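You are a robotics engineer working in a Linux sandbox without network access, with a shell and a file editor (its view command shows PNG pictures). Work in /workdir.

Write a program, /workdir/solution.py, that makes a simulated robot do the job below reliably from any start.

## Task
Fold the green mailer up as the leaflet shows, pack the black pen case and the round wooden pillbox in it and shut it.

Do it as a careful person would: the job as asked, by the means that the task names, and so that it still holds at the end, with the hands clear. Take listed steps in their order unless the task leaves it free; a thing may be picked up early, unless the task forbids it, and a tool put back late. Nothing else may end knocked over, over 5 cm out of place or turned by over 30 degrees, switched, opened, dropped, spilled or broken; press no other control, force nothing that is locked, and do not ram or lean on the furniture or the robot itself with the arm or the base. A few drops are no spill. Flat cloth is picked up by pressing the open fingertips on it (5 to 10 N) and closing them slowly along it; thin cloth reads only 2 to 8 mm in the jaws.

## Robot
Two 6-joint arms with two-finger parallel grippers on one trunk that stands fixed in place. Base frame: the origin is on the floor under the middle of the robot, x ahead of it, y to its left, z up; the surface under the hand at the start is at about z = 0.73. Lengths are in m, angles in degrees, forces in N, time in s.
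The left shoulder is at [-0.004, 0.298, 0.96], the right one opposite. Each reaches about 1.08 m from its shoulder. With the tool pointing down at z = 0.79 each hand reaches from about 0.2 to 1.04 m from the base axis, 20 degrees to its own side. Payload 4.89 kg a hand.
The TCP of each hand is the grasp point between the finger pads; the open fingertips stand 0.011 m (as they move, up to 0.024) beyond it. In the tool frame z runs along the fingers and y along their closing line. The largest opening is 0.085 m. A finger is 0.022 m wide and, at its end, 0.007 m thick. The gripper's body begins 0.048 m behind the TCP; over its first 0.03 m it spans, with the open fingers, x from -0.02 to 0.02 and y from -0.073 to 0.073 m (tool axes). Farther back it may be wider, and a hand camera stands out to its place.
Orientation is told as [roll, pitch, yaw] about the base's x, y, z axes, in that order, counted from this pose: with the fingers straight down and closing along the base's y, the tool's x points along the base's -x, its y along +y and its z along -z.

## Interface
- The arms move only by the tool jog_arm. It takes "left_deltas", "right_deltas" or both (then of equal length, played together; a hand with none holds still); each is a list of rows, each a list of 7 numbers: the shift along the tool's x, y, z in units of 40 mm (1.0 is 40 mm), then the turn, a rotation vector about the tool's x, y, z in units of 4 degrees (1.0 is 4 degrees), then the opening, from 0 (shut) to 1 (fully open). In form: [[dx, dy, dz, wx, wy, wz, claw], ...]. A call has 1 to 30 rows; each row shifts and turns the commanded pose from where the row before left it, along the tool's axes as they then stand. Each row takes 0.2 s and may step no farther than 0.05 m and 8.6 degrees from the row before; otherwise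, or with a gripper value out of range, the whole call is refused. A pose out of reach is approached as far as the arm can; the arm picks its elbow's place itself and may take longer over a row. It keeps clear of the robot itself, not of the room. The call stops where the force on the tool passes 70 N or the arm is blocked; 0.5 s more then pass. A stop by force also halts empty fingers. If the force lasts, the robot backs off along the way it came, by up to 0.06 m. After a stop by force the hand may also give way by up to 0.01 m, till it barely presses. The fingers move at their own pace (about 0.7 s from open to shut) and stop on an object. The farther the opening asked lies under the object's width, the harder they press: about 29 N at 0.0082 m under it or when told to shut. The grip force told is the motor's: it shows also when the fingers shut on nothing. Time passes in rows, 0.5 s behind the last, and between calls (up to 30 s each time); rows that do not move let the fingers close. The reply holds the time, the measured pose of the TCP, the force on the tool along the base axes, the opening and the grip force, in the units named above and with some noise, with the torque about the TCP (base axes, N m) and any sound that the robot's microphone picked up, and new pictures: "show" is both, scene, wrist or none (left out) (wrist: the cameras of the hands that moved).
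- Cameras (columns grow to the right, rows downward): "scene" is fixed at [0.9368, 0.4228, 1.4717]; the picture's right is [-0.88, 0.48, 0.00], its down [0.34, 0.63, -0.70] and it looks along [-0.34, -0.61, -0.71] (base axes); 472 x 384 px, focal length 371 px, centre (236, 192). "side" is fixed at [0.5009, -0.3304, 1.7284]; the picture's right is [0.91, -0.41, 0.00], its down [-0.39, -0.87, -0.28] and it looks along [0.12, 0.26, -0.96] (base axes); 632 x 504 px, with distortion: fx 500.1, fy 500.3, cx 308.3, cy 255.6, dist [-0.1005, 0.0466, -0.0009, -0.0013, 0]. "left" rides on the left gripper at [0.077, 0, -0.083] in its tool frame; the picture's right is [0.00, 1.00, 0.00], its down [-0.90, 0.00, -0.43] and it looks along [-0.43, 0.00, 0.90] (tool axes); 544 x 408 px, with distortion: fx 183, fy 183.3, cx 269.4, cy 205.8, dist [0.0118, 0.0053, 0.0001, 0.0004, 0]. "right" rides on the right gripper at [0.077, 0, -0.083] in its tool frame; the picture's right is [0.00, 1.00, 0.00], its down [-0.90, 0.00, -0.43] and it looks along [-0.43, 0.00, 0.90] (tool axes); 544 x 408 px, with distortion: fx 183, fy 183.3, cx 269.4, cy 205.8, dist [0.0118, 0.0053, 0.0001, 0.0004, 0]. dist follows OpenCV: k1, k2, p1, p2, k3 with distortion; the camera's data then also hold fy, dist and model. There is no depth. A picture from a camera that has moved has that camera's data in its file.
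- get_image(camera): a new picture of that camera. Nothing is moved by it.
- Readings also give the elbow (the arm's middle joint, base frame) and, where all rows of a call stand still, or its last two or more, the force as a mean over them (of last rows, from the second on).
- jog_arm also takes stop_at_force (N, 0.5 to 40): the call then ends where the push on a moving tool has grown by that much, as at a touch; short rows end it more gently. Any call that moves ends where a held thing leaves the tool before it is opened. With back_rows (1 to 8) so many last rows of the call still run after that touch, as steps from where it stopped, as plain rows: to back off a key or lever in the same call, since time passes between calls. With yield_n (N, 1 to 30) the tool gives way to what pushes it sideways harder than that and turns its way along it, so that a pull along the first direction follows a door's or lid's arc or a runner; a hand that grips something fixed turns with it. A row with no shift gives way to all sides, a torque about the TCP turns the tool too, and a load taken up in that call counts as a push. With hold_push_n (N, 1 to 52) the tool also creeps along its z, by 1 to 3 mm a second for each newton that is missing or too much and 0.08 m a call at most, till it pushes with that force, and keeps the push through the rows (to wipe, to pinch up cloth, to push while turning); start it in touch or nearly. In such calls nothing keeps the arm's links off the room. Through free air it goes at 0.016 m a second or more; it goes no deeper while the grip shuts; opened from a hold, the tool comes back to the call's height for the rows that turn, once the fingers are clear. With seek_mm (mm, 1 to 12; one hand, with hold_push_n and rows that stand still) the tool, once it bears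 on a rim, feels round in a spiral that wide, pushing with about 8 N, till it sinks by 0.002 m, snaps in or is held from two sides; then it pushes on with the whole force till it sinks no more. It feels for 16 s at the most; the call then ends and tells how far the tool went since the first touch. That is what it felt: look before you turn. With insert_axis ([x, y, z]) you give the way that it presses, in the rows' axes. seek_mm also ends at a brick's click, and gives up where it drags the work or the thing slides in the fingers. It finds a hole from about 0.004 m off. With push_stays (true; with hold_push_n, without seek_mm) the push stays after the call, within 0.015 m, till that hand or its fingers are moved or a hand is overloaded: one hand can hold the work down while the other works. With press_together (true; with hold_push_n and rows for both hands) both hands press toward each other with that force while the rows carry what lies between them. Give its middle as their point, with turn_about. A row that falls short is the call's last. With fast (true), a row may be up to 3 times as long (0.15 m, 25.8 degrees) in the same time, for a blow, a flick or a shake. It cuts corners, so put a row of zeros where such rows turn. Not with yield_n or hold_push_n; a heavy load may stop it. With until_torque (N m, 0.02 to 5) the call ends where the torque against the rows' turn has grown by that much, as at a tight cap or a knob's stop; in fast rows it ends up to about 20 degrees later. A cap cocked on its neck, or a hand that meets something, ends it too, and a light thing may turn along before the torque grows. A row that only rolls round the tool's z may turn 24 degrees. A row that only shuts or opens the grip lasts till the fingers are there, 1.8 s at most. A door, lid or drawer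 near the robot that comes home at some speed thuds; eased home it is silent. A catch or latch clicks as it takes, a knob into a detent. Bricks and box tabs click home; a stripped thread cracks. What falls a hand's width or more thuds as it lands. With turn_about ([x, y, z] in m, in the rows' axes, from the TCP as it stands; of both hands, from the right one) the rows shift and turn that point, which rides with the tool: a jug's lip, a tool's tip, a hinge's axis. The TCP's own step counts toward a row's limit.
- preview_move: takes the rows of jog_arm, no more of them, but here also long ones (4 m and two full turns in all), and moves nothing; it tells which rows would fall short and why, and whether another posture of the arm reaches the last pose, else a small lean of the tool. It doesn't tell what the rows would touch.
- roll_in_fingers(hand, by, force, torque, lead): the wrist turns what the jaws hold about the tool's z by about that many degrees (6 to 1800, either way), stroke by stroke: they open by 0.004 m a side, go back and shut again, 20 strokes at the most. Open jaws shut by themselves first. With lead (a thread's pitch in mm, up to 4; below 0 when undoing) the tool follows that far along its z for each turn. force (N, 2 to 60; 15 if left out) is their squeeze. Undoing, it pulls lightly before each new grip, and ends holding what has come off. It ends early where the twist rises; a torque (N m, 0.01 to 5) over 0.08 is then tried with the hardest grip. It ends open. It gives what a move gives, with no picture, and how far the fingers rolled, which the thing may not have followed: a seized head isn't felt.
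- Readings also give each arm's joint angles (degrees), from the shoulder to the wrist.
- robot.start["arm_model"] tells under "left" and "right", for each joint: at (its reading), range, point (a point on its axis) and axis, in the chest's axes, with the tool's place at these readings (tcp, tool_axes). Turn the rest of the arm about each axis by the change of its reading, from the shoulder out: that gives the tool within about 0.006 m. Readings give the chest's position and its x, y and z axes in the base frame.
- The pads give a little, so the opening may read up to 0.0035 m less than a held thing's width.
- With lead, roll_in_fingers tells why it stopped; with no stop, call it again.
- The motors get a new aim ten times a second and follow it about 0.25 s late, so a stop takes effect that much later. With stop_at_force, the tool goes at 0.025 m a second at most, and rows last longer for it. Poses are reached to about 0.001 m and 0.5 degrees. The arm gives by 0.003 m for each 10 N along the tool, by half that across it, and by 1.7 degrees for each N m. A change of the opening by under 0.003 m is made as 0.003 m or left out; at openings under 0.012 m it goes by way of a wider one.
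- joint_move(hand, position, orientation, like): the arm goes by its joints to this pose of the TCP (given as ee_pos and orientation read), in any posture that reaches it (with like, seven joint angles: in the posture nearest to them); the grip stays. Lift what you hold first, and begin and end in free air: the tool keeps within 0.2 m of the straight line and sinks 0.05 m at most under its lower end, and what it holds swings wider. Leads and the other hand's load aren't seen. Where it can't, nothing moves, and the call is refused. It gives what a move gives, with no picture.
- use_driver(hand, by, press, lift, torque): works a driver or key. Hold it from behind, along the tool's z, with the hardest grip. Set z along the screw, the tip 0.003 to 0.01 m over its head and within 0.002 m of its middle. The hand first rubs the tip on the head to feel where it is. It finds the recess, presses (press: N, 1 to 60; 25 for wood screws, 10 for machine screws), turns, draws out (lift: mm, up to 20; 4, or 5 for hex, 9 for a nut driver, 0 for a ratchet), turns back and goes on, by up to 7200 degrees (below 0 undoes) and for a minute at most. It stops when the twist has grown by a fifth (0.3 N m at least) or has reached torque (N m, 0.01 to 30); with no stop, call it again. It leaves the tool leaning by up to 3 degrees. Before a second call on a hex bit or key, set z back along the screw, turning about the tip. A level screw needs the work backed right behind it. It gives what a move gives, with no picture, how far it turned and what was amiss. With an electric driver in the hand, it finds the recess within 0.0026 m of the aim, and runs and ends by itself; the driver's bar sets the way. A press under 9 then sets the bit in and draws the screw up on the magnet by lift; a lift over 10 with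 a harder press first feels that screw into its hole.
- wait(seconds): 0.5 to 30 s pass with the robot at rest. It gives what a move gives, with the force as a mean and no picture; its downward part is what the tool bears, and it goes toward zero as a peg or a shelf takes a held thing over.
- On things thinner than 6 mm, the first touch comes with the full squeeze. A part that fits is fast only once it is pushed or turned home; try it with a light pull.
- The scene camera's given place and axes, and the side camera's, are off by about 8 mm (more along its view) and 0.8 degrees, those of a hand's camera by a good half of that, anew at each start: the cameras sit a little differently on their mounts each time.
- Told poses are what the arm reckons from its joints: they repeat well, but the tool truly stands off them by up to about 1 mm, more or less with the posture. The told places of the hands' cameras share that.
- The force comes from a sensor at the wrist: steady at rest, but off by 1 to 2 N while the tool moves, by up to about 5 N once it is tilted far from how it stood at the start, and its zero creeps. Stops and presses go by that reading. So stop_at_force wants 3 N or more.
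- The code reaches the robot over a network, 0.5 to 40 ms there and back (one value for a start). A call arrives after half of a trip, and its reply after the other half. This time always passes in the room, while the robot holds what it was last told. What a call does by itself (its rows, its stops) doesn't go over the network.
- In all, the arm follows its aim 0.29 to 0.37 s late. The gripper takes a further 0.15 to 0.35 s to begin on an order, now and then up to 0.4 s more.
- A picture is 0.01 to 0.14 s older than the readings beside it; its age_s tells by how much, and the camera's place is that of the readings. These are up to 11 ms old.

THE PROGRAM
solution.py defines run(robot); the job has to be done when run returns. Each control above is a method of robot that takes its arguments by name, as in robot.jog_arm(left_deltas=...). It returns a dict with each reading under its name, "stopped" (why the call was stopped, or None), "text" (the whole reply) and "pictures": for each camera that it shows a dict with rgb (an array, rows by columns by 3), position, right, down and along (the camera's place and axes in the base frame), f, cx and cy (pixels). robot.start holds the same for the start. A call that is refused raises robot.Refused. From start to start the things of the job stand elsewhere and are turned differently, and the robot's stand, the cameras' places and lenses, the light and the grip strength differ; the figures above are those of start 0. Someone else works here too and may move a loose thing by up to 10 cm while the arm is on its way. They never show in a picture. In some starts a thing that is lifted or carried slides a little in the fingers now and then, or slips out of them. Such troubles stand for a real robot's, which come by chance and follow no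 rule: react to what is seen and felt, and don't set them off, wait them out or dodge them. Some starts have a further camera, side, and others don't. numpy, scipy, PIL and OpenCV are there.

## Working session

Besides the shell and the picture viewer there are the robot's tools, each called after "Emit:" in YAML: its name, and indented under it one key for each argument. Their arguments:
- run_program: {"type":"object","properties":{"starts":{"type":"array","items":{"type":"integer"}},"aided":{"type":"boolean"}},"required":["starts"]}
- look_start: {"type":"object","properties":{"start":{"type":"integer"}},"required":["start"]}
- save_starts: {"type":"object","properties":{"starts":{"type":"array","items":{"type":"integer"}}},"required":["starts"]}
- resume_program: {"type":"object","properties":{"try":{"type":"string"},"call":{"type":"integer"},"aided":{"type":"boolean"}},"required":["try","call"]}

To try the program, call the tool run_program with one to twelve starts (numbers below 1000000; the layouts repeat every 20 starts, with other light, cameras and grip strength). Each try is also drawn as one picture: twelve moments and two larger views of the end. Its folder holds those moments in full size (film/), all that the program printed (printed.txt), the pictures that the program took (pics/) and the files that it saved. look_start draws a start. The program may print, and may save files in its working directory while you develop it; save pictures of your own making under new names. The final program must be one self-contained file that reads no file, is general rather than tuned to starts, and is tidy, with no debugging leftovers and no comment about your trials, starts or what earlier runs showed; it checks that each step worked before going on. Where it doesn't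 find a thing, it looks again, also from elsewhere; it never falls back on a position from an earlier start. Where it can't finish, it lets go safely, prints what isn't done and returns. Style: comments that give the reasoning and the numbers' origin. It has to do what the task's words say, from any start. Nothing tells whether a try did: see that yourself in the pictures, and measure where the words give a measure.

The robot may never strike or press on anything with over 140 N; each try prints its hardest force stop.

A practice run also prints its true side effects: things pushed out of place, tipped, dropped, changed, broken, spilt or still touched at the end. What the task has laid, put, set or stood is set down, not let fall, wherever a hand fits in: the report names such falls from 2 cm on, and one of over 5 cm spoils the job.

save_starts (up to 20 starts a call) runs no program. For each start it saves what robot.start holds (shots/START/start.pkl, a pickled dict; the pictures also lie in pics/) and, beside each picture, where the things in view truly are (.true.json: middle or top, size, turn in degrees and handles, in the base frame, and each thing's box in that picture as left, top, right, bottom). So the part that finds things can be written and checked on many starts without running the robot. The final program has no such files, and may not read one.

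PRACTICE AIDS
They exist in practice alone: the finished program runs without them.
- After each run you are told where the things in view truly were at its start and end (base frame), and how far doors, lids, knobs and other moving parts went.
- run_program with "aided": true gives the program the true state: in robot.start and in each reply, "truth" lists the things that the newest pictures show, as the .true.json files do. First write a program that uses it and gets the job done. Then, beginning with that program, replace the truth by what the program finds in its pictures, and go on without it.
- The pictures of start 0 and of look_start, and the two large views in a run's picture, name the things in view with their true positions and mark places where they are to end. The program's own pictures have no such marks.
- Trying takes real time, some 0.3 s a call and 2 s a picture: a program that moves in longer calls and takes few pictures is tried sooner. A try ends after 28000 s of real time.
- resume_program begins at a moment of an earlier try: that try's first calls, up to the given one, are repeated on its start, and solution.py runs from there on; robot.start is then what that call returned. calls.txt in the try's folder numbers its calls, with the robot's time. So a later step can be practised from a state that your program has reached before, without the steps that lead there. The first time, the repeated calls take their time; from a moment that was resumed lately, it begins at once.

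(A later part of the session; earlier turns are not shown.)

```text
truly, at the start (base frame, m): green mailer middle [0.665, 0.049, 0.731], turned -148.0 degrees; black pen case middle [0.755, -0.333, 0.739], turned -87.0 degrees; green mailer inside top [0.667, 0.045, 0.733], turned -148.0 degrees; round wooden pillbox middle [0.639, -0.383, 0.74], turned 21.0 degrees; green mailer front wall middle [0.618, 0.123, 0.731], turned to 0.0 degrees (shut 90.0, open 0.0); green mailer right front ear middle [0.521, 0.061, 0.731], turned to -0.0 degrees (shut 90.0, open 0.0); green mailer right outer wall middle [0.559, -0.019, 0.731], turned to -0.0 degrees (shut 90.0, open 0.0); green mailer left front ear middle [0.715, 0.184, 0.731], turned to -0.0 degrees (shut 90.0, open 0.0); green mailer back wall middle [0.713, -0.027, 0.731], turned to -0.0 degrees (shut 90.0, open 0.0); green mailer right wall top middle [0.529, -0.038, 0.731], turned to -0.0 degrees (shut 90.0, open 0.0); green mailer left outer wall middle [0.772, 0.116, 0.731], turned to -0.0 degrees (shut 90.0, open 0.0); green mailer right back ear middle [0.615, -0.087, 0.731], turned to 0.0 degrees (shut 90.0, open 0.0); green mailer right inner wall middle [0.499, -0.057, 0.731], turned to -0.0 degrees (shut 90.0, open 0.0); green mailer left wall top middle [0.802, 0.135, 0.731], turned to 0.0 degrees (shut 90.0, open 0.0); green mailer left back ear middle [0.809, 0.036, 0.731], turned to 0.0 degrees (shut 90.0, open 0.0); green mailer left inner wall middle [0.832, 0.154, 0.731], turned to 0.0 degrees (shut 90.0, open 0.0)
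truly, at the end (base frame, m): green mailer middle [0.593, 0.047, 0.731], turned -89.0 degrees; black pen case middle [0.628, 0.049, 0.742], turned -88.0 degrees; green mailer inside top [0.597, 0.048, 0.733], turned -89.0 degrees; round wooden pillbox middle [0.574, 0.048, 0.743], turned 53.0 degrees; green mailer right wall top middle [0.595, -0.043, 0.796], turned to 93.2 degrees (shut 90.0, open 0.0); green mailer left wall top middle [0.59, 0.138, 0.796], turned to 93.4 degrees (shut 90.0, open 0.0); green mailer right back ear middle [0.625, -0.042, 0.762], turned to 89.5 degrees (shut 90.0, open 0.0); green mailer left back ear middle [0.621, 0.138, 0.762], turned to 89.5 degrees (shut 90.0, open 0.0); green mailer right lid wing middle [0.596, -0.035, 0.77], turned to 89.1 degrees (shut 90.0, open 0.0); green mailer left lid wing middle [0.592, 0.13, 0.77], turned to 89.2 degrees (shut 90.0, open 0.0); green mailer right outer wall middle [0.595, -0.046, 0.764], turned to 89.6 degrees (shut 90.0, open 0.0); green mailer left outer wall middle [0.59, 0.141, 0.764], turned to 89.6 degrees (shut 90.0, open 0.0); green mailer right inner wall middle [0.595, -0.039, 0.764], turned to 86.2 degrees (shut 90.0, open 0.0); green mailer left inner wall middle [0.59, 0.134, 0.764], turned to 85.9 degrees (shut 90.0, open 0.0); green mailer left front ear middle [0.559, 0.137, 0.763], turned to 89.6 degrees (shut 90.0, open 0.0); green mailer right front ear middle [0.563, -0.043, 0.763], turned to 89.5 degrees (shut 90.0, open 0.0)
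truly, parts that move: green mailer front wall turns from 90 (shut) to 0 (open) degrees: 0 at the start, 0 to 145.7 on the way, 89.2 at the end; green mailer right front ear turns from 90 (shut) to 0 (open) degrees: -0 at the start, -21.2 to 166.9 on the way, 89.5 at the end; green mailer right outer wall turns from 90 (shut) to 0 (open) degrees: -0 at the start, -0 to 90.4 on the way, 89.6 at the end; green mailer left front ear turns from 90 (shut) to 0 (open) degrees: -0 at the start, -21.2 to 165.4 on the way, 89.6 at the end; green mailer back wall turns from 90 (shut) to 0 (open) degrees: -0 at the start, -0 to 144.1 on the way, 91.2 at the end; green mailer right wall top turns from 90 (shut) to 0 (open) degrees: -0 at the start, -0 to 98 on the way, 93.2 at the end; green mailer left outer wall turns from 90 (shut) to 0 (open) degrees: -0 at the start, -1 to 90.5 on the way, 89.6 at the end; green mailer right back ear turns from 90 (shut) to 0 (open) degrees: 0 at the start, -17.9 to 154.4 on the way, 89.5 at the end
The mailer is folded, packed and shut.

start 416: the program ran to its end; ended at 620 s after 318 calls; force stops 0; side effects: none; picture: runs/059_start416/film.png
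truly, at the start (base frame, m): green mailer middle [0.61, -0.019, 0.731], turned -99.0 degrees; black pen case middle [0.714, -0.312, 0.739], turned -116.0 degrees; green mailer inside top [0.614, -0.02, 0.733], turned -99.0 degrees; round wooden pillbox middle [0.512, -0.319, 0.74], turned 32.0 degrees; green mailer left front ear middle [0.542, 0.108, 0.731], turned to -0.0 degrees (shut 90.0, open 0.0); green mailer left outer wall middle [0.63, 0.105, 0.731], turned to -0.0 degrees (shut 90.0, open 0.0); green mailer left wall top middle [0.636, 0.14, 0.731], turned to 0.0 degrees (shut 90.0, open 0.0); green mailer front wall middle [0.522, -0.005, 0.731], turned to 0.0 degrees (shut 90.0, open 0.0); green mailer right inner wall middle [0.578, -0.214, 0.731], turned to 0.0 degrees (shut 90.0, open 0.0); green mailer left inner wall middle [0.641, 0.175, 0.731], turned to 0.0 degrees (shut 90.0, open 0.0); green mailer left back ear middle [0.715, 0.08, 0.731], turned to 0.0 degrees (shut 90.0, open 0.0); green mailer right wall top middle [0.584, -0.179, 0.731], turned to 0.0 degrees (shut 90.0, open 0.0); green mailer back wall middle [0.698, -0.034, 0.731], turned to -0.0 degrees (shut 90.0, open 0.0); green mailer right outer wall middle [0.59, -0.144, 0.731], turned to -0.0 degrees (shut 90.0, open 0.0); green mailer right front ear middle [0.505, -0.119, 0.731], turned to -0.0 degrees (shut 90.0, open 0.0); green mailer right back ear middle [0.678, -0.147, 0.731], turned to 0.0 degrees (shut 90.0, open 0.0)
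truly, at the end (base frame, m): green mailer middle [0.542, -0.011, 0.731], turned -91.0 degrees; black pen case middle [0.579, -0.012, 0.742], turned -91.0 degrees; green mailer inside top [0.546, -0.012, 0.733], turned -91.0 degrees; round wooden pillbox middle [0.527, -0.01, 0.743], turned 61.0 degrees; green mailer left wall top middle [0.544, 0.079, 0.797], turned to 86.5 degrees (shut 90.0, open 0.0); green mailer right wall top middle [0.541, -0.102, 0.796], turned to 93.4 degrees (shut 90.0, open 0.0); green mailer right back ear middle [0.572, -0.102, 0.762], turned to 89.5 degrees (shut 90.0, open 0.0); green mailer left back ear middle [0.574, 0.078, 0.762], turned to 89.5 degrees (shut 90.0, open 0.0); green mailer right lid wing middle [0.542, -0.094, 0.77], turned to 89.1 degrees (shut 90.0, open 0.0); green mailer left lid wing middle [0.545, 0.071, 0.77], turned to 89.1 degrees (shut 90.0, open 0.0); green mailer left outer wall middle [0.544, 0.082, 0.764], turned to 89.6 degrees (shut 90.0, open 0.0); green mailer right outer wall middle [0.541, -0.105, 0.764], turned to 89.6 degrees (shut 90.0, open 0.0); green mailer left inner wall middle [0.543, 0.075, 0.765], turned to 92.9 degrees (shut 90.0, open 0.0); green mailer right inner wall middle [0.541, -0.098, 0.764], turned to 85.9 degrees (shut 90.0, open 0.0); green mailer left front ear middle [0.512, 0.079, 0.763], turned to 89.5 degrees (shut 90.0, open 0.0); green mailer right front ear middle [0.509, -0.101, 0.763], turned to 89.5 degrees (shut 90.0, open 0.0)
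truly, parts that move: green mailer left front ear turns from 90 (shut) to 0 (open) degrees: -0 at the start, -17.6 to 166.4 on the way, 89.5 at the end; green mailer left outer wall turns from 90 (shut) to 0 (open) degrees: -0 at the start, -1 to 90.5 on the way, 89.6 at the end; green mailer left wall top turns from 90 (shut) to 0 (open) degrees: 0 at the start, -0.3 to 87 on the way, 86.5 at the end; green mailer front wall turns from 90 (shut) to 0 (open) degrees: 0 at the start, 0 to 144.3 on the way, 89.2 at the end; green mailer right inner wall turns from 90 (shut) to 0 (open) degrees: 0 at the start, 0 to 110.7 on the way, 85.9 at the end; green mailer left inner wall turns from 90 (shut) to 0 (open) degrees: 0 at the start, 0 to 122.3 on the way, 92.9 at the end; green mailer left back ear turns from 90 (shut) to 0 (open) degrees: 0 at the start, -21.3 to 160.6 on the way, 89.5 at the end; green mailer right wall top turns from 90 (shut) to 0 (open) degrees: 0 at the start, 0 to 99.2 on the way, 93.4 at the end
The mailer is folded, packed and shut.

start 417: the program ran to its end; ended at 588 s after 300 calls; force stops 0; side effects: none; picture: runs/059_start417/film.png
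truly, at the start (base frame, m): green mailer middle [0.522, -0.023, 0.731], turned -88.0 degrees; black pen case middle [0.785, -0.281, 0.739], turned 151.0 degrees; green mailer inside top [0.526, -0.023, 0.733], turned -88.0 degrees; round wooden pillbox middle [0.658, -0.239, 0.74], turned 148.0 degrees; green mailer right inner wall middle [0.527, -0.22, 0.731], turned to 0.0 degrees (shut 90.0, open 0.0); green mailer right wall top middle [0.526, -0.184, 0.731], turned to 0.0 degrees (shut 90.0, open 0.0); green mailer left back ear middle [0.606, 0.095, 0.731], turned to 0.0 degrees (shut 90.0, open 0.0); green mailer left outer wall middle [0.518, 0.103, 0.731], turned to -0.0 degrees (shut 90.0, open 0.0); green mailer left lid wing middle [0.696, 0.088, 0.731], turned to 0.0 degrees (shut 90.0, open 0.0); green mailer right outer wall middle [0.525, -0.149, 0.731], turned to -0.0 degrees (shut 90.0, open 0.0); green mailer back wall middle [0.611, -0.02, 0.731], turned to -0.0 degrees (shut 90.0, open 0.0); green mailer left wall top middle [0.517, 0.139, 0.731], turned to 0.0 degrees (shut 90.0, open 0.0); green mailer left inner wall middle [0.517, 0.174, 0.731], turned to 0.0 degrees (shut 90.0, open 0.0); green mailer right front ear middle [0.437, -0.14, 0.731], turned to -0.0 degrees (shut 90.0, open 0.0); green mailer lid middle [0.698, -0.018, 0.731], turned to -0.0 degrees (shut 90.0, open 0.0); green mailer right back ear middle [0.613, -0.135, 0.731], turned to 0.0 degrees (shut 90.0, open 0.0)
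truly, at the end (base frame, m): green mailer middle [0.54, -0.007, 0.731], turned -90.0 degrees; black pen case middle [0.577, -0.009, 0.742], turned -90.0 degrees; green mailer inside top [0.544, -0.007, 0.733], turned -90.0 degrees; round wooden pillbox middle [0.524, -0.006, 0.743], turned 163.0 degrees; green mailer right wall top middle [0.54, -0.097, 0.796], turned to 93.4 degrees (shut 90.0, open 0.0); green mailer left wall top middle [0.54, 0.083, 0.796], turned to 93.0 degrees (shut 90.0, open 0.0); green mailer right back ear middle [0.571, -0.097, 0.762], turned to 89.5 degrees (shut 90.0, open 0.0); green mailer left back ear middle [0.571, 0.083, 0.762], turned to 89.5 degrees (shut 90.0, open 0.0); green mailer right lid wing middle [0.541, -0.09, 0.77], turned to 89.1 degrees (shut 90.0, open 0.0); green mailer left lid wing middle [0.542, 0.075, 0.77], turned to 89.1 degrees (shut 90.0, open 0.0); green mailer right outer wall middle [0.54, -0.101, 0.764], turned to 89.6 degrees (shut 90.0, open 0.0); green mailer left outer wall middle [0.54, 0.086, 0.764], turned to 89.6 degrees (shut 90.0, open 0.0); green mailer right inner wall middle [0.54, -0.094, 0.764], turned to 85.9 degrees (shut 90.0, open 0.0); green mailer left inner wall middle [0.54, 0.079, 0.764], turned to 86.4 degrees (shut 90.0, open 0.0); green mailer left front ear middle [0.509, 0.083, 0.763], turned to 89.5 degrees (shut 90.0, open 0.0); green mailer right front ear middle [0.509, -0.097, 0.763], turned to 89.5 degrees (shut 90.0, open 0.0)
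truly, parts that move: green mailer right inner wall turns from 90 (shut) to 0 (open) degrees: 0 at the start, 0 to 111 on the way, 85.9 at the end; green mailer right wall top turns from 90 (shut) to 0 (open) degrees: 0 at the start, 0 to 98.2 on the way, 93.4 at the end; green mailer left back ear turns from 90 (shut) to 0 (open) degrees: 0 at the start, -21.3 to 160.9 on the way, 89.5 at the end; green mailer left outer wall turns from 90 (shut) to 0 (open) degrees: -0 at the start, -0.1 to 90.5 on the way, 89.6 at the end; green mailer left lid wing turns from 90 (shut) to 0 (open) degrees: 0 at the start, 0 to 159.1 on the way, 89.1 at the end; green mailer right outer wall turns from 90 (shut) to 0 (open) degrees: -0 at the start, -0 to 90.4 on the way, 89.6 at the end; green mailer back wall turns from 90 (shut) to 0 (open) degrees: -0 at the start, -0 to 145.4 on the way, 91.2 at the end; green mailer left wall top turns from 90 (shut) to 0 (open) degrees: 0 at the start, -0.3 to 94.4 on the way, 93 at the end
The mailer is folded, packed and shut.

start 418: the program ran to its end; ended at 800 s after 435 calls; force stops 0; side effects: none; picture: runs/059_start418/film.png
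truly, at the start (base frame, m): green mailer middle [0.74, 0.266, 0.731], turned 84.0 degrees; black pen case middle [0.912, -0.005, 0.739], turned 162.0 degrees; green mailer inside top [0.736, 0.266, 0.733], turned 84.0 degrees; round wooden pillbox middle [0.97, 0.078, 0.74], turned -74.0 degrees; green mailer right back ear middle [0.665, 0.389, 0.731], turned to 0.0 degrees (shut 90.0, open 0.0); green mailer right lid wing middle [0.575, 0.39, 0.731], turned to 0.0 degrees (shut 90.0, open 0.0); green mailer right wall top middle [0.757, 0.427, 0.731], turned to 0.0 degrees (shut 90.0, open 0.0); green mailer right inner wall middle [0.76, 0.462, 0.731], turned to 0.0 degrees (shut 90.0, open 0.0); green mailer right outer wall middle [0.753, 0.391, 0.731], turned to -0.0 degrees (shut 90.0, open 0.0); green mailer back wall middle [0.651, 0.275, 0.731], turned to -0.0 degrees (shut 90.0, open 0.0); green mailer lid middle [0.564, 0.284, 0.731], turned to -0.0 degrees (shut 90.0, open 0.0); green mailer right front ear middle [0.839, 0.371, 0.731], turned to -0.0 degrees (shut 90.0, open 0.0); green mailer tuck flap middle [0.481, 0.293, 0.731], turned to -0.0 degrees (shut 90.0, open 0.0); green mailer front wall middle [0.828, 0.257, 0.731], turned to 0.0 degrees (shut 90.0, open 0.0); mailer leaflet middle [0.984, 0.567, 0.863], turned -47.0 degrees; green mailer left back ear middle [0.641, 0.161, 0.731], turned to 0.0 degrees (shut 90.0, open 0.0)
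truly, at the end (base frame, m): green mailer middle [0.616, 0.331, 0.731], turned -58.0 degrees; black pen case middle [0.647, 0.351, 0.742], turned 122.0 degrees; green mailer inside top [0.62, 0.334, 0.733], turned -58.0 degrees; round wooden pillbox middle [0.607, 0.327, 0.743], turned -25.0 degrees; green mailer left wall top middle [0.568, 0.408, 0.797], turned to 88.1 degrees (shut 90.0, open 0.0); green mailer right wall top middle [0.664, 0.255, 0.796], turned to 91.6 degrees (shut 90.0, open 0.0); green mailer left back ear middle [0.594, 0.424, 0.762], turned to 89.5 degrees (shut 90.0, open 0.0); green mailer left lid wing middle [0.574, 0.402, 0.77], turned to 89.1 degrees (shut 90.0, open 0.0); green mailer left outer wall middle [0.567, 0.411, 0.764], turned to 89.6 degrees (shut 90.0, open 0.0); green mailer right outer wall middle [0.666, 0.252, 0.764], turned to 89.6 degrees (shut 90.0, open 0.0); green mailer right lid wing middle [0.661, 0.262, 0.77], turned to 89.1 degrees (shut 90.0, open 0.0); green mailer left inner wall middle [0.57, 0.405, 0.765], turned to 91.2 degrees (shut 90.0, open 0.0); green mailer right front ear middle [0.638, 0.238, 0.763], turned to 89.5 degrees (shut 90.0, open 0.0); green mailer right inner wall middle [0.662, 0.258, 0.764], turned to 87.8 degrees (shut 90.0, open 0.0); green mailer right back ear middle [0.69, 0.272, 0.762], turned to 89.5 degrees (shut 90.0, open 0.0); green mailer left front ear middle [0.541, 0.391, 0.763], turned to 89.5 degrees (shut 90.0, open 0.0)
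truly, parts that move: green mailer right back ear turns from 90 (shut) to 0 (open) degrees: 0 at the start, -20.4 to 157.7 on the way, 89.5 at the end; green mailer right lid wing turns from 90 (shut) to 0 (open) degrees: 0 at the start, 0 to 158.6 on the way, 89.1 at the end; green mailer right wall top turns from 90 (shut) to 0 (open) degrees: 0 at the start, -0.3 to 99.4 on the way, 91.6 at the end; green mailer right inner wall turns from 90 (shut) to 0 (open) degrees: 0 at the start, 0 to 110.8 on the way, 87.8 at the end; green mailer right outer wall turns from 90 (shut) to 0 (open) degrees: -0 at the start, -0.1 to 90.4 on the way, 89.6 at the end; green mailer back wall turns from 90 (shut) to 0 (open) degrees: -0 at the start, -0 to 145.1 on the way, 91.2 at the end; green mailer lid turns from 90 (shut) to 0 (open) degrees: -0 at the start, -39 to 91.2 on the way, 91.2 at the end; green mailer right front ear turns from 90 (shut) to 0 (open) degrees: -0 at the start, -20 to 164.2 on the way, 89.5 at the end
The mailer is folded, packed and shut.

start 419: the program ran to its end; ended at 701 s after 384 calls; force stops 0; side effects: none; picture: runs/059_start419/film.png
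truly, at the start (base frame, m): green mailer middle [0.457, 0.058, 0.731], turned -53.0 degrees; black pen case middle [0.642, -0.31, 0.739], turned 152.0 degrees; green mailer inside top [0.46, 0.06, 0.733], turned -53.0 degrees; round wooden pillbox middle [0.524, -0.277, 0.74], turned 8.0 degrees; green mailer right lid wing middle [0.662, 0.078, 0.731], turned to 0.0 degrees (shut 90.0, open 0.0); green mailer lid middle [0.598, 0.163, 0.731], turned to -0.0 degrees (shut 90.0, open 0.0); green mailer right back ear middle [0.596, 0.018, 0.731], turned to 0.0 degrees (shut 90.0, open 0.0); green mailer tuck flap middle [0.665, 0.213, 0.731], turned to -0.0 degrees (shut 90.0, open 0.0); green mailer back wall middle [0.528, 0.111, 0.731], turned to -0.0 degrees (shut 90.0, open 0.0); mailer leaflet middle [0.863, 0.009, 0.863], turned -86.0 degrees; green mailer right outer wall middle [0.532, -0.043, 0.731], turned to -0.0 degrees (shut 90.0, open 0.0); green mailer left lid wing middle [0.535, 0.249, 0.731], turned to 0.0 degrees (shut 90.0, open 0.0); green mailer right wall top middle [0.553, -0.072, 0.731], turned to 0.0 degrees (shut 90.0, open 0.0); green mailer right inner wall middle [0.574, -0.1, 0.731], turned to 0.0 degrees (shut 90.0, open 0.0); green mailer left back ear middle [0.458, 0.203, 0.731], turned to 0.0 degrees (shut 90.0, open 0.0); green mailer right front ear middle [0.455, -0.087, 0.731], turned to -0.0 degrees (shut 90.0, open 0.0)
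truly, at the end (base frame, m): green mailer middle [0.442, 0.053, 0.731], turned -91.0 degrees; black pen case middle [0.479, 0.051, 0.742], turned -91.0 degrees; green mailer inside top [0.446, 0.053, 0.733], turned -91.0 degrees; round wooden pillbox middle [0.426, 0.054, 0.743], turned 36.0 degrees; green mailer left wall top middle [0.444, 0.143, 0.796], turned to 93.3 degrees (shut 90.0, open 0.0); green mailer right wall top middle [0.44, -0.037, 0.796], turned to 93.5 degrees (shut 90.0, open 0.0); green mailer right back ear middle [0.471, -0.038, 0.762], turned to 89.5 degrees (shut 90.0, open 0.0); green mailer left back ear middle [0.475, 0.142, 0.762], turned to 89.5 degrees (shut 90.0, open 0.0); green mailer right lid wing middle [0.442, -0.029, 0.77], turned to 89.1 degrees (shut 90.0, open 0.0); green mailer left lid wing middle [0.445, 0.135, 0.77], turned to 89.1 degrees (shut 90.0, open 0.0); green mailer left outer wall middle [0.444, 0.147, 0.764], turned to 89.6 degrees (shut 90.0, open 0.0); green mailer right outer wall middle [0.44, -0.041, 0.764], turned to 89.6 degrees (shut 90.0, open 0.0); green mailer left inner wall middle [0.444, 0.139, 0.764], turned to 86.1 degrees (shut 90.0, open 0.0); green mailer right inner wall middle [0.44, -0.033, 0.764], turned to 85.9 degrees (shut 90.0, open 0.0); green mailer left front ear middle [0.412, 0.144, 0.763], turned to 89.5 degrees (shut 90.0, open 0.0); green mailer right front ear middle [0.408, -0.036, 0.763], turned to 89.5 degrees (shut 90.0, open 0.0)
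truly, parts that move: green mailer right lid wing turns from 90 (shut) to 0 (open) degrees: 0 at the start, 0 to 161 on the way, 89.1 at the end; green mailer lid turns from 90 (shut) to 0 (open) degrees: -0 at the start, -38.6 to 91.2 on the way, 91.2 at the end; green mailer right back ear turns from 90 (shut) to 0 (open) degrees: 0 at the start, -20.6 to 154.4 on the way, 89.5 at the end; green mailer tuck flap turns from 90 (shut) to 0 (open) degrees: -0 at the start, -0 to 117.9 on the way, 88.4 at the end; green mailer back wall turns from 90 (shut) to 0 (open) degrees: -0 at the start, -0 to 145.1 on the way, 91.2 at the end; green mailer right outer wall turns from 90 (shut) to 0 (open) degrees: -0 at the start, -0 to 90.4 on the way, 89.6 at the end; green mailer left lid wing turns from 90 (shut) to 0 (open) degrees: 0 at the start, 0 to 156.2 on the way, 89.1 at the end; green mailer right wall top turns from 90 (shut) to 0 (open) degrees: 0 at the start, 0 to 98.1 on the way, 93.5 at the end
Trying again: the pen case is not between the fingers.
The mailer is folded, packed and shut.
```

```bash
cd /workdir && ls runs | tail -15 && cmp solution.py final_058.py && echo same && wc -l solution.py && for s in 405 413 419; do echo "== $s"; cat runs/059_start$s/printed.txt | head -50; done
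```

```text
057_start308
057_start309
057_start310
057_start311
058_start309
059_start400
059_start405
059_start412
059_start413
059_start414
059_start415
059_start416
059_start417
059_start418
059_start419
same
1617 solution.py
== 405
Trying again: the pillbox is not between the fingers.
The mailer is folded, packed and shut.
== 413
Trying again: the pen case is not in the box.
The mailer is folded, packed and shut.
== 419
Trying again: the pen case is not between the fingers.
The mailer is folded, packed and shut.
```

```bash
cd /workdir && ls runs/059_start413 runs/059_start413/film; ls runs/059_start413/pics | wc -l; ls runs/059_start413/pics | tail -70; wc -l runs/059_start413/calls.txt; cat dev/mont.py; cat dev/sv.py
```

```text
runs/059_start413:
calls.txt
film
film.png
pics
printed.txt
solution.py

runs/059_start413/film:
00_0s.png
01_26s.png
02_56s.png
03_81s.png
04_126s.png
05_159s.png
06_212s.png
07_265s.png
08_328s.png
09_407s.png
10_533s.png
11_649s.png
142
202_right.json
202_right.png
225_left.json
225_left.png
226_right.json
226_right.png
233_right.json
233_right.png
244_left.json
244_left.png
245_right.json
245_right.png
251_left.json
251_left.png
262_left.json
262_left.png
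263_right.json
263_right.png
269_right.json
269_right.png
283_left.json
283_left.png
284_right.json
284_right.png
290_right.json
290_right.png
303_left.json
303_left.png
304_right.json
304_right.png
308_right.json
308_right.png
313_left.json
313_left.png
314_right.json
314_right.png
317_left.json
317_left.png
318_right.json
318_right.png
322_right.json
322_right.png
328_left.json
328_left.png
329_right.json
329_right.png
333_right.json
333_right.png
340_right.json
340_right.png
349_left.json
349_left.png
350_right.json
350_right.png
354_right.json
354_right.png
361_right.json
361_right.png
374_left.json
374_left.png
375_right.json
375_right.png
379_right.json
379_right.png
387_right.json
387_right.png
396_left.json
396_left.png
397_right.json
397_right.png
351 runs/059_start413/calls.txt
import sys
from PIL import Image, ImageDraw
# mont.py out cols scale files... ; file may be path@l,t,r,b
out,cols,sc=sys.argv[1],int(sys.argv[2]),float(sys.argv[3])
ims=[]
for f in sys.argv[4:]:
    box=None
    if '@' in f: f,b=f.split('@'); box=tuple(map(int,b.split(',')))
    im=Image.open(f).convert('RGB')
    if box: im=im.crop(box)
    im=im.resize((int(im.width*sc),int(im.height*sc)),Image.LANCZOS)
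    ImageDraw.Draw(im).text((3,3),'/'.join(f.split('/')[-1:]),fill=(255,255,0))
    ims.append(im)
W=max(i.width for i in ims);H=max(i.height for i in ims)
M=Image.new('RGB',(W*cols,H*((len(ims)+cols-1)//cols)))
for k,i in enumerate(ims): M.paste(i,((k%cols)*W,(k//cols)*H))
M.save(out)
# offline survey from a run's saved pictures
import pickle,sys,time,glob,json,resource,os
for f in sorted(glob.glob('/workdir/src/[0-9]_*.py')): exec(compile(open(f).read(),f,'exec'))
np.set_printoptions(precision=1,suppress=True,linewidth=220)
def load(p):
    d=json.load(open(p[:-4]+'.json')); d['rgb']=cv2.imread(p)[:,:,::-1].copy(); return d
def survey(d):
    cams={s:Camera() for s in NAME}; P=[p for p in sorted(glob.glob(d+'/pics/*.png')) if '/000_' not in p][:6]
    views=[View(load(p),cams[LEFT if 'left' in os.path.basename(p) else RIGHT],0) for p in P]
    box=find_blank(views,730); learn_table_colour(views,box); box,_,q=fit_mailer(views,box,{},(),cams.values(),(14,8,4,3))
    return views,cams,box
if __name__=='__main__':
    d=glob.glob(f'/workdir/runs/{sys.argv[1]}*')[0]; views,cams,box=survey(d)
    job=Job.__new__(Job); job.box=box; job.folds={}; job.table=Table(views,box)
    def mem(tag,t=[time.time()]): print(tag,resource.getrusage(0).ru_maxrss//1024,'MB',round(time.time()-t[0],1),'s',flush=True)
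    mem('table'); goal=job.plan_edge_place(); mem('goal'); print(box.place,goal.place,job.opener,job.creaser)
    route,gap=job.table.route(box,goal,{}); mem('route'); print(len(route),gap)
    s=job.plan_stroke(route); mem('stroke'); print(len(s[1]))
```

```bash
cd /workdir && sed -n 1,420p solution.py
```

```text
"""Folds the green mailer, packs the pen case and the pillbox in it and shuts it.

The work follows the leaflet: front and back walls, ears, side walls, wings and flap, then the
contents and the lid. One hand holds the light card down while the other folds. Each crease is
folded well past a right angle, since it springs back. After each step a model of the panels is
fitted to the pictures of the hands' cameras, and the step is repeated if a crease rests wrongly.

Lengths are in mm, angles in degrees. The mailer's frame has its origin on the table under
the middle of the base, X to the right and Y toward the lid. Fingertip paths are written for
the right hand on the right half and mirrored for the left.
"""
import contextlib
import functools
import itertools
import math
import re

import cv2
import numpy as np
from scipy.optimize import least_squares
from scipy.spatial.transform import Rotation

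LEFT, RIGHT = -1, 1                     # a side is also the sign of X there
NAME = {LEFT: "left", RIGHT: "right"}
DOWN = np.diag([-1.0, 1.0, -1.0])       # tool axes at orientation [0, 0, 0]
ACROSS, BACK, UP = np.eye(3)


class Failed(Exception):
    """A step did not work."""


# ---------------------------------------------------------------- geometry and arms

def sin(deg):
    return np.sin(np.radians(deg))


def cos(deg):
    return np.cos(np.radians(deg))


def turn(x, y, z):
    """Matrix of a rotation vector."""
    return Rotation.from_rotvec(np.radians([x, y, z])).as_matrix()


def wrap(deg):
    """The same angle between -180 and 180."""
    return (deg + 180) % 360 - 180


def lack(value, wanted):
    """By how much the value falls short."""
    return np.maximum(wanted - value, 0)


def bearing(vector):
    return np.degrees(np.arctan2(vector[..., 1], vector[..., 0]))


def sweep(first, last, step):
    """From first to last, both included, in steps of about that size."""
    return np.linspace(first, last, max(1, round(abs(last - first) / step)) + 1)


def tip_length(opening):
    """TCP to fingertip: 11 mm open, 24 mm shut, on the arc of the 57.5 mm finger link."""
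    return math.sqrt(57.5 ** 2 - (opening / 2 - 5.7) ** 2) - 33


def lean(out, back, spin=0):
    """Tool axes of a right hand whose wrist leans toward +X (out) and +Y (back).

    At spin 0 the camera is toward -Y and the jaws close along X; at 90 it is toward +X.
    """
    return turn(-back, out, 0) @ turn(0, 0, spin + 90) @ DOWN


def touching(point, normal, axes):
    """Place of the shut fingertip (22 x 14 mm, 22 x 24 mm at 9 mm up) that rests on a plane."""
    corners = np.array([(x, y * k, z) for x in (-11, 11) for k in (-1, 1)
                        for y, z in ((7, 0), (12, -9))]) @ axes.T
    return point - np.min(corners @ normal) * normal


class Frame:
    """An upright frame on the table."""

    def __init__(self, x, y, z, yaw):
        self.origin, self.yaw, self.axes = np.array([x, y, z], float), yaw, turn(0, 0, yaw)
        self.place = np.array([x, y, yaw], float)

    def moved_to(self, place):
        return Frame(*place[:2], self.origin[2], place[2])

    def to_base(self, points):
        return self.origin + np.asarray(points, float) @ self.axes.T

    def from_base(self, points):
        return (np.asarray(points, float) - self.origin) @ self.axes

    def pose(self, side, tip, axes, opening=0):
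        """Hand pose from a fingertip place given for the right side, mirrored for the left."""
        mirror = np.diag([side, 1.0, 1.0])
        axes = self.axes @ mirror @ axes @ np.diag([1.0, side, 1.0])
        return self.to_base(mirror @ tip) - axes[:, 2] * tip_length(opening), axes, opening


def placed(places, points):
    """Points (m, 3) as they lie in each of the frames `places` (..., x y yaw): (..., m, 3)."""
    x, y, yaw = np.moveaxis(places, -1, 0)[..., None]
    u, v, z = np.transpose(points)
    return np.stack([x + cos(yaw) * u - sin(yaw) * v, y + sin(yaw) * u + cos(yaw) * v, z + 0 * x], -1)


def shoulder(side):
    """Where the arm's first two axes cross, as in robot.start["arm_model"]."""
    return np.array([60.0, -420.0 * side, 960.0])


def wrist_joints(side, tcp, along):
    """The three wrist joints, from the tool inward, for a TCP and the tool's direction.

    As in robot.start["arm_model"]: the last lies 242 mm behind the TCP and 133 mm inside the
    arm's plane, and the links between them are 100 and 127 mm long.
    """
    last = tcp - 242 * along
    away = last - shoulder(side)
    distance = np.maximum(np.linalg.norm(away[..., :2], axis=-1), 133)
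    plane = bearing(away) - side * np.degrees(np.arcsin(133 / distance))
    inward = side * np.stack([-sin(plane), cos(plane), 0 * plane], -1)
    link = side * np.cross(along, inward)
    middle = last - 100 * link / np.linalg.norm(link, axis=-1, keepdims=True)
    return np.stack([last, middle, middle - 127 * inward])


def arm_slack(side, joints):
    """How far (mm) these wrist joints are from where the arm cannot bring them.

    Upper arm and forearm span 817 mm straight and 175 mm folded. The joints, 64 mm in radius,
    must also clear the trunk's beam, which ends at x = 150 and z = 800.
    """
    span = np.linalg.norm(joints[2] - shoulder(side), axis=-1)
    beam = np.hypot(np.maximum(joints[..., 0] - 150, 0), np.maximum(joints[..., 2] - 800, 0))
    return np.min([815 - span, span - 175, beam.min(0) - 64], 0)


class Hands:
    """Plays poses (TCP, tool axes, opening) as rows of jog_arm."""

    def __init__(self, robot):
        self.robot, self.reply, self.clicks = robot, robot.start, 0
        self.aim = {side: (*self.measured(side), self.opening(side)) for side in NAME}

    def measured(self, side):
        axes = Rotation.from_euler("xyz", self.reply[NAME[side] + "_orientation"], degrees=True)
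        return 1000 * np.array(self.reply[NAME[side] + "_ee_pos"]), axes.as_matrix() @ DOWN

    def opening(self, side):
        return min(85.0, max(0.0, 1000 * self.reply[NAME[side] + "_opening"]))

    def gripping(self, side):
        """The fingers have stopped short of the opening asked, by more than the reading's noise."""
        return self.opening(side) > self.aim[side][2] + 1.2

    def wait(self, seconds):
        self.reply = self.robot.wait(seconds=seconds)

    @staticmethod
    def rows_to(starts, goals, step):
        """Splits the way into rows ({side: pose}) of at most `step` mm and 8 degrees; 8.6 are allowed."""
        spins = {side: Rotation.from_matrix(starts[side][1].T @ goal[1]).as_rotvec(degrees=True)
                 for side, goal in goals.items()}
        count = math.ceil(max(max(np.linalg.norm(goal[0] - starts[side][0]) / step,
                                  np.linalg.norm(spins[side]) / 8, 1) for side, goal in goals.items()))
        return [{side: (starts[side][0] + part * (goal[0] - starts[side][0]),
                        starts[side][1] @ turn(*part * spins[side]), goal[2])
                 for side, goal in goals.items()} for part in np.arange(1, count + 1) / count]

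    def move(self, paths, step=45, carrying=False, **options):
        """Runs {side: [pose, ...]}; a shorter path waits at its end.

        Gives False if it ended at the touch asked for or with the carried thing gone.
        """
        plan = []
        for i in range(max(map(len, paths.values()))):
            goals = {side: path[min(i, len(path) - 1)] for side, path in paths.items()}
            plan += self.rows_to(plan[-1] if plan else self.aim, goals, step)
        while plan:
            # A call takes 30 rows, in units of 40 mm, 4 degrees and the full opening.
            part, rows, wanted = plan[:30], {}, dict(self.aim)
            for side in part[0]:
                poses = [self.aim[side]] + [row[side] for row in part]
                rows[NAME[side] + "_deltas"] = [
                    [*(a[1].T @ (b[0] - a[0]) / 40).tolist(),
                     *(Rotation.from_matrix(a[1].T @ b[1]).as_rotvec(degrees=True) / 4).tolist(),
                     float(b[2]) / 85] for a, b in zip(poses, poses[1:])]
            try:
                self.reply = self.robot.jog_arm(**rows, **options)
            except self.robot.Refused as refusal:
                raise Failed(f"a move was refused ({refusal})") from None
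            self.clicks += self.reply["text"].count("click")
            why = self.reply["stopped"] or ("out of reach" in self.reply["text"] and "out of reach")
            if not why:
                self.aim.update(part[-1])
                plan = plan[30:]
                continue
            # A stop makes both arms take their measured poses as the new aims.
            row = re.search(r"row (\d+)", why)
            done = min(int(row.group(1)), len(part)) if row else len(part)
            wanted.update(part[done - 1])
            self.aim = {side: (*self.measured(side), wanted[side][2]) for side in NAME}
            if "as was asked" in why or ("left the tool" in why and carrying):
                return False
            if "left the tool" not in why:
                raise Failed(f"an arm was stopped ({why})")
            # Card that brushes both fingers counts as held; its parting is no reason to stop.
            plan = self.rows_to(self.aim, wanted, step) + [{**wanted, **row} for row in plan[done:]]
        return True


# ---------------------------------------------------------------- pictures

GREEN = 0.17                            # greenness: the card has 0.3 or more, all else under 0.08


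class Camera:
    """What is learnt about a camera: how it sits off its told mount, how it sees the table."""

    def __init__(self):
        self.mount = np.zeros(6)        # shift along its own axes, then a rotation vector
        self.table = np.zeros(3)


class View:
    """One picture, as greenness, blueness and lightness."""

    def __init__(self, picture, camera, opening=None):
        self.picture, self.camera = picture, camera
        # Log ratios do not change with shade; the 12 keeps grain in black parts from looking coloured.
        red, green, blue = cv2.split(np.log(cv2.GaussianBlur(np.float32(picture["rgb"]), (0, 0), 0.7) + 12))
        self.colour = np.dstack([green - (red + blue) / 2, blue - red, green])
        if opening is not None:
            # A hand's own fingers and links fill a wedge in the lower half of its picture, but for
            # the gap between them. The fingertips are 115 mm from the camera.
            rows, columns = np.indices(red.shape)
            x, y = (columns - picture["cx"]) / picture["f"], (rows - picture["cy"]) / picture["f"]
            wedge = opening / 230 + np.interp(y, [0.05, 0.28, 0.36, 1], [0.11, 0.2, 0.45, 1.6])
            between = (y < 0.5) & (abs(x) < opening / 230 - 0.1)
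            self.colour[(y > 0.05) & (abs(x) < wedge) & ~between] = np.nan

    def eye(self, mount=None):
        """The camera's place and axes."""
        mount = self.camera.mount if mount is None else mount
        axes = np.column_stack([self.picture[name] for name in ("right", "down", "along")])
        return 1000 * np.asarray(self.picture["position"]) + axes @ mount[:3], axes @ turn(*mount[3:])

    def pixels(self, points, mount=None):
        """Columns and rows of points (..., 3); far outside the picture for what it cannot show."""
        position, axes = self.eye(mount)
        seen = (points - position) @ axes
        x, y = np.moveaxis(seen[..., :2] / np.maximum(seen[..., 2:], 1), -1, 0)
        k1, k2, p1, p2, k3 = self.picture.get("dist", np.zeros(5))
        square = np.minimum(x * x + y * y, 5)
        scale = 1 + square * (k1 + square * (k2 + square * k3))
        x, y = (x * scale + 2 * p1 * x * y + p2 * (square + 2 * x * x),
                y * scale + 2 * p2 * x * y + p1 * (square + 2 * y * y))
        focal = self.picture["f"], self.picture.get("fy", self.picture["f"])
        return np.clip(np.stack([x, y], -1) * focal + (self.picture["cx"], self.picture["cy"]), -9999, 9999)

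    def at(self, pixels):
        """The colour at a 2-d array of pixels; NaN where nothing is seen."""
        return cv2.remap(self.colour, np.float32(pixels), None, cv2.INTER_LINEAR, borderValue=(math.nan,) * 3)

    def sample(self, points):
        return self.at(self.pixels(points))

    def is_table(self, colour):
        """The table's blueness holds to 0.08 even in shade; floor and black things have 0.2 less."""
        off = colour - self.camera.table
        return (abs(off[..., 0]) < 0.1) & (abs(off[..., 1]) < 0.08) & (abs(off[..., 2]) < 1.2)

    def cover(self, outlines):
        """The pixels inside any of these outlines."""
        cover = np.zeros(self.colour.shape[:2], np.uint8)
        pixels = np.int32(8 * self.pixels(np.vstack(outlines)))
        for corners in np.split(pixels, np.cumsum([len(outline) for outline in outlines])[:-1]):
            cv2.fillPoly(cover, [corners], 1, shift=3)
        return cover


# ---------------------------------------------------------------- the mailer

# Measured on pictures of the flat blank.
BOARD = 3.0
HINGE = 56.5                            # Y of the back wall's crease; the front one is opposite
FOLDED = 108.0                          # a crease keeps 0.6 of its deepest fold, so none rests beyond this
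MIDDLE = np.array([0.0, 50.0, 0.0])     # the blank's centre of mass, and of the least circle round it
EAR = [(90, 59), (140, 59), (143, 62), (143, 103), (119, 118), (90, 121)]
WING = [(82, 124), (97, 128), (112, 138), (127, 153), (139, 172), (139, 205), (82, 223)]


def strip(*right_half):
    """The outline of a panel that is symmetric in X."""
    return [*right_half, *((-x, y) for x, y in reversed(right_half))]


def sideways(x, y, far_x, far_y):
    """The outline of a panel that is symmetric in Y."""
    return [(x, -y), (far_x, -far_y), (far_x, far_y), (x, y)]


# name: (the panel it hangs on, a point of the crease, the axis it folds about, its outline)
PANELS = {
    "base": (None, (0, 0), (0, 0), strip((93.3, -HINGE), (93.3, HINGE))),
    "front wall": ("base", (0, -HINGE), (-1, 0), strip((90, -121), (90, -HINGE))),
    "back wall": ("base", (0, HINGE), (1, 0), strip((90, HINGE), (90, 121.5))),
    "lid": ("back wall", (0, 121.5), (1, 0), strip((82, 121.5), (82, 231.2))),
    "flap": ("lid", (0, 231.2), (1, 0), strip((78, 231.2), (78, 272), (73, 283), (62, 290))),
    **{f"{NAME[side]} {name}": (parent.format(NAME[side]), (side * shape[0][0], 0), (0, -side),
                                [(side * x, y) for x, y in shape])
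       for side in NAME for name, parent, shape in (
           ("front ear", "front wall", [(x, -y) for x, y in EAR]),
           ("back ear", "back wall", EAR),
           ("wing", "lid", WING),
           ("outer wall", "base", sideways(93.3, 58, 158.3, 58)),
           ("wall top", "{} outer wall", sideways(158.3, 54, 165.2, 54)),
           ("inner wall", "{} wall top", sideways(165.2, 53.5, 229, 51)))},
}
CORNERS = {name: np.array([(x, y, 0.0) for x, y in panel[3]]) for name, panel in PANELS.items()}


def rim(corners):
    """Points every 7 mm or so round an outline, and the outward normals there."""
    points, normals = [], []
    for a, b in zip(corners, np.roll(corners, -1, 0)):
        count = math.ceil(np.linalg.norm(b - a) / 7)
        normal = np.cross(b - a, UP) / np.linalg.norm(b - a)
        points += [a + (b - a) * (i + 0.5) / count for i in range(count)]
        normals += [normal * np.sign(normal @ (a - corners.mean(0)))] * count
    return np.array(points), np.array(normals)


RIMS = {name: rim(corners) for name, corners in CORNERS.items()}


def panel_places(box, folds):
    """{panel: (axes, origin)} of each panel's middle plane, for {panel: angle of its crease}."""
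    places = {None: (box.axes, box.origin + BOARD / 2 * UP)}
    for name, (parent, crease, way, _) in PANELS.items():
        axes, origin = places[parent]
        folded = axes @ turn(*folds.get(name, 0) * np.array([*way, 0]))
        places[name] = folded, origin + (axes - folded) @ (*crease, 0)
    del places[None]
    return places


def outlines(box, folds):
    """The corners of each panel, in the base frame."""
    return [origin + CORNERS[name] @ axes.T for name, (axes, origin) in panel_places(box, folds).items()]


def rims(box, folds, eye):
    """All rim points, and the ways along and out of the rim, on the faces toward the eye."""
    found = []
    for name, (axes, origin) in panel_places(box, folds).items():
        points, normals = (part @ axes.T for part in RIMS[name])
        lift = BOARD / 2 * np.sign((eye - origin) @ axes[:, 2]) * axes[:, 2]
        found.append((origin + lift + points, np.cross(axes[:, 2], normals), normals))
    return [np.vstack(column) for column in zip(*found)]


def changed(box, folds, free, values):
    """The mailer after a change in x, y, yaw and the creases named in `free`."""
    return box.moved_to(box.place + values[:3]), {
        **folds, **{name: min(folds.get(name, 0) + change, FOLDED) for name, change in zip(free, values[3:])}}


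def search_mailer(views, box, folds, free):
    """Coarse fit: the model covers as much green and as little table as it can.

    It finds creases 90 degrees from where they should be, and a box moved by 120 mm.
    """
    # What is neither may be a hand in front of the card, so it counts for little.
    votes = [np.select([view.colour[..., 0] > GREEN, view.is_table(view.colour), np.isnan(view.colour[..., 0])],
                       [1, -1, 0], -0.2) for view in views]

    def score(values):
        shape = outlines(*changed(box, folds, free, values))
        # A panel seen edge-on covers few pixels, so each mm or degree of change has to earn five.
        return sum(vote[view.cover(shape) > 0].sum() for view, vote in zip(views, votes)) - 5 * abs(values).sum()

    values, reaches = np.zeros(3 + len(free)), np.diag([120, 120, 32, *[90] * len(free)])
    for scale, reach in itertools.product((1, 0.6, 0.3, 0.3, 0.12, 0.12), reaches[::-1]):
        values = max((values + scale * part * reach for part in sweep(-1, 1, 0.25)), key=score)
    return changed(box, folds, free, values)


def match_outline(view, box, folds, span):
    """Seeks the end of the green within `span` pixels of the model's silhouette.

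    Gives the rim points that matched, their pixels and normals, and how many were in view.
    """
    points, along, outward = rims(box, folds, view.eye()[0])
    pixels = view.pixels(points)
    normals = (view.pixels(points + along) - pixels)[:, ::-1] * (1, -1)
    normals *= np.sign(np.sum(normals * (view.pixels(points + outward) - pixels), 1, keepdims=True))
    normals /= np.linalg.norm(normals, axis=1, keepdims=True) + 1e-9

    def across(steps):
        return np.float32(pixels[:, None] + normals[:, None] * np.array(steps)[:, None])

    steps = sweep(-span - 3, span + 3, 0.5)
    colour = view.at(across(steps))
    covered = cv2.remap(view.cover(outlines(box, folds)), across([-3, 3, 5, 7]), None, cv2.INTER_NEAREST)
    in_view = (covered == (1, 0, 0, 0)).all(1) & np.isfinite(colour).all((1, 2))
    # Where neither card nor table shows, a hand is in the way.
    in_view &= ((colour[..., 0] > GREEN) | view.is_table(colour)).mean(1) > 0.2
    index, found = [], []
```

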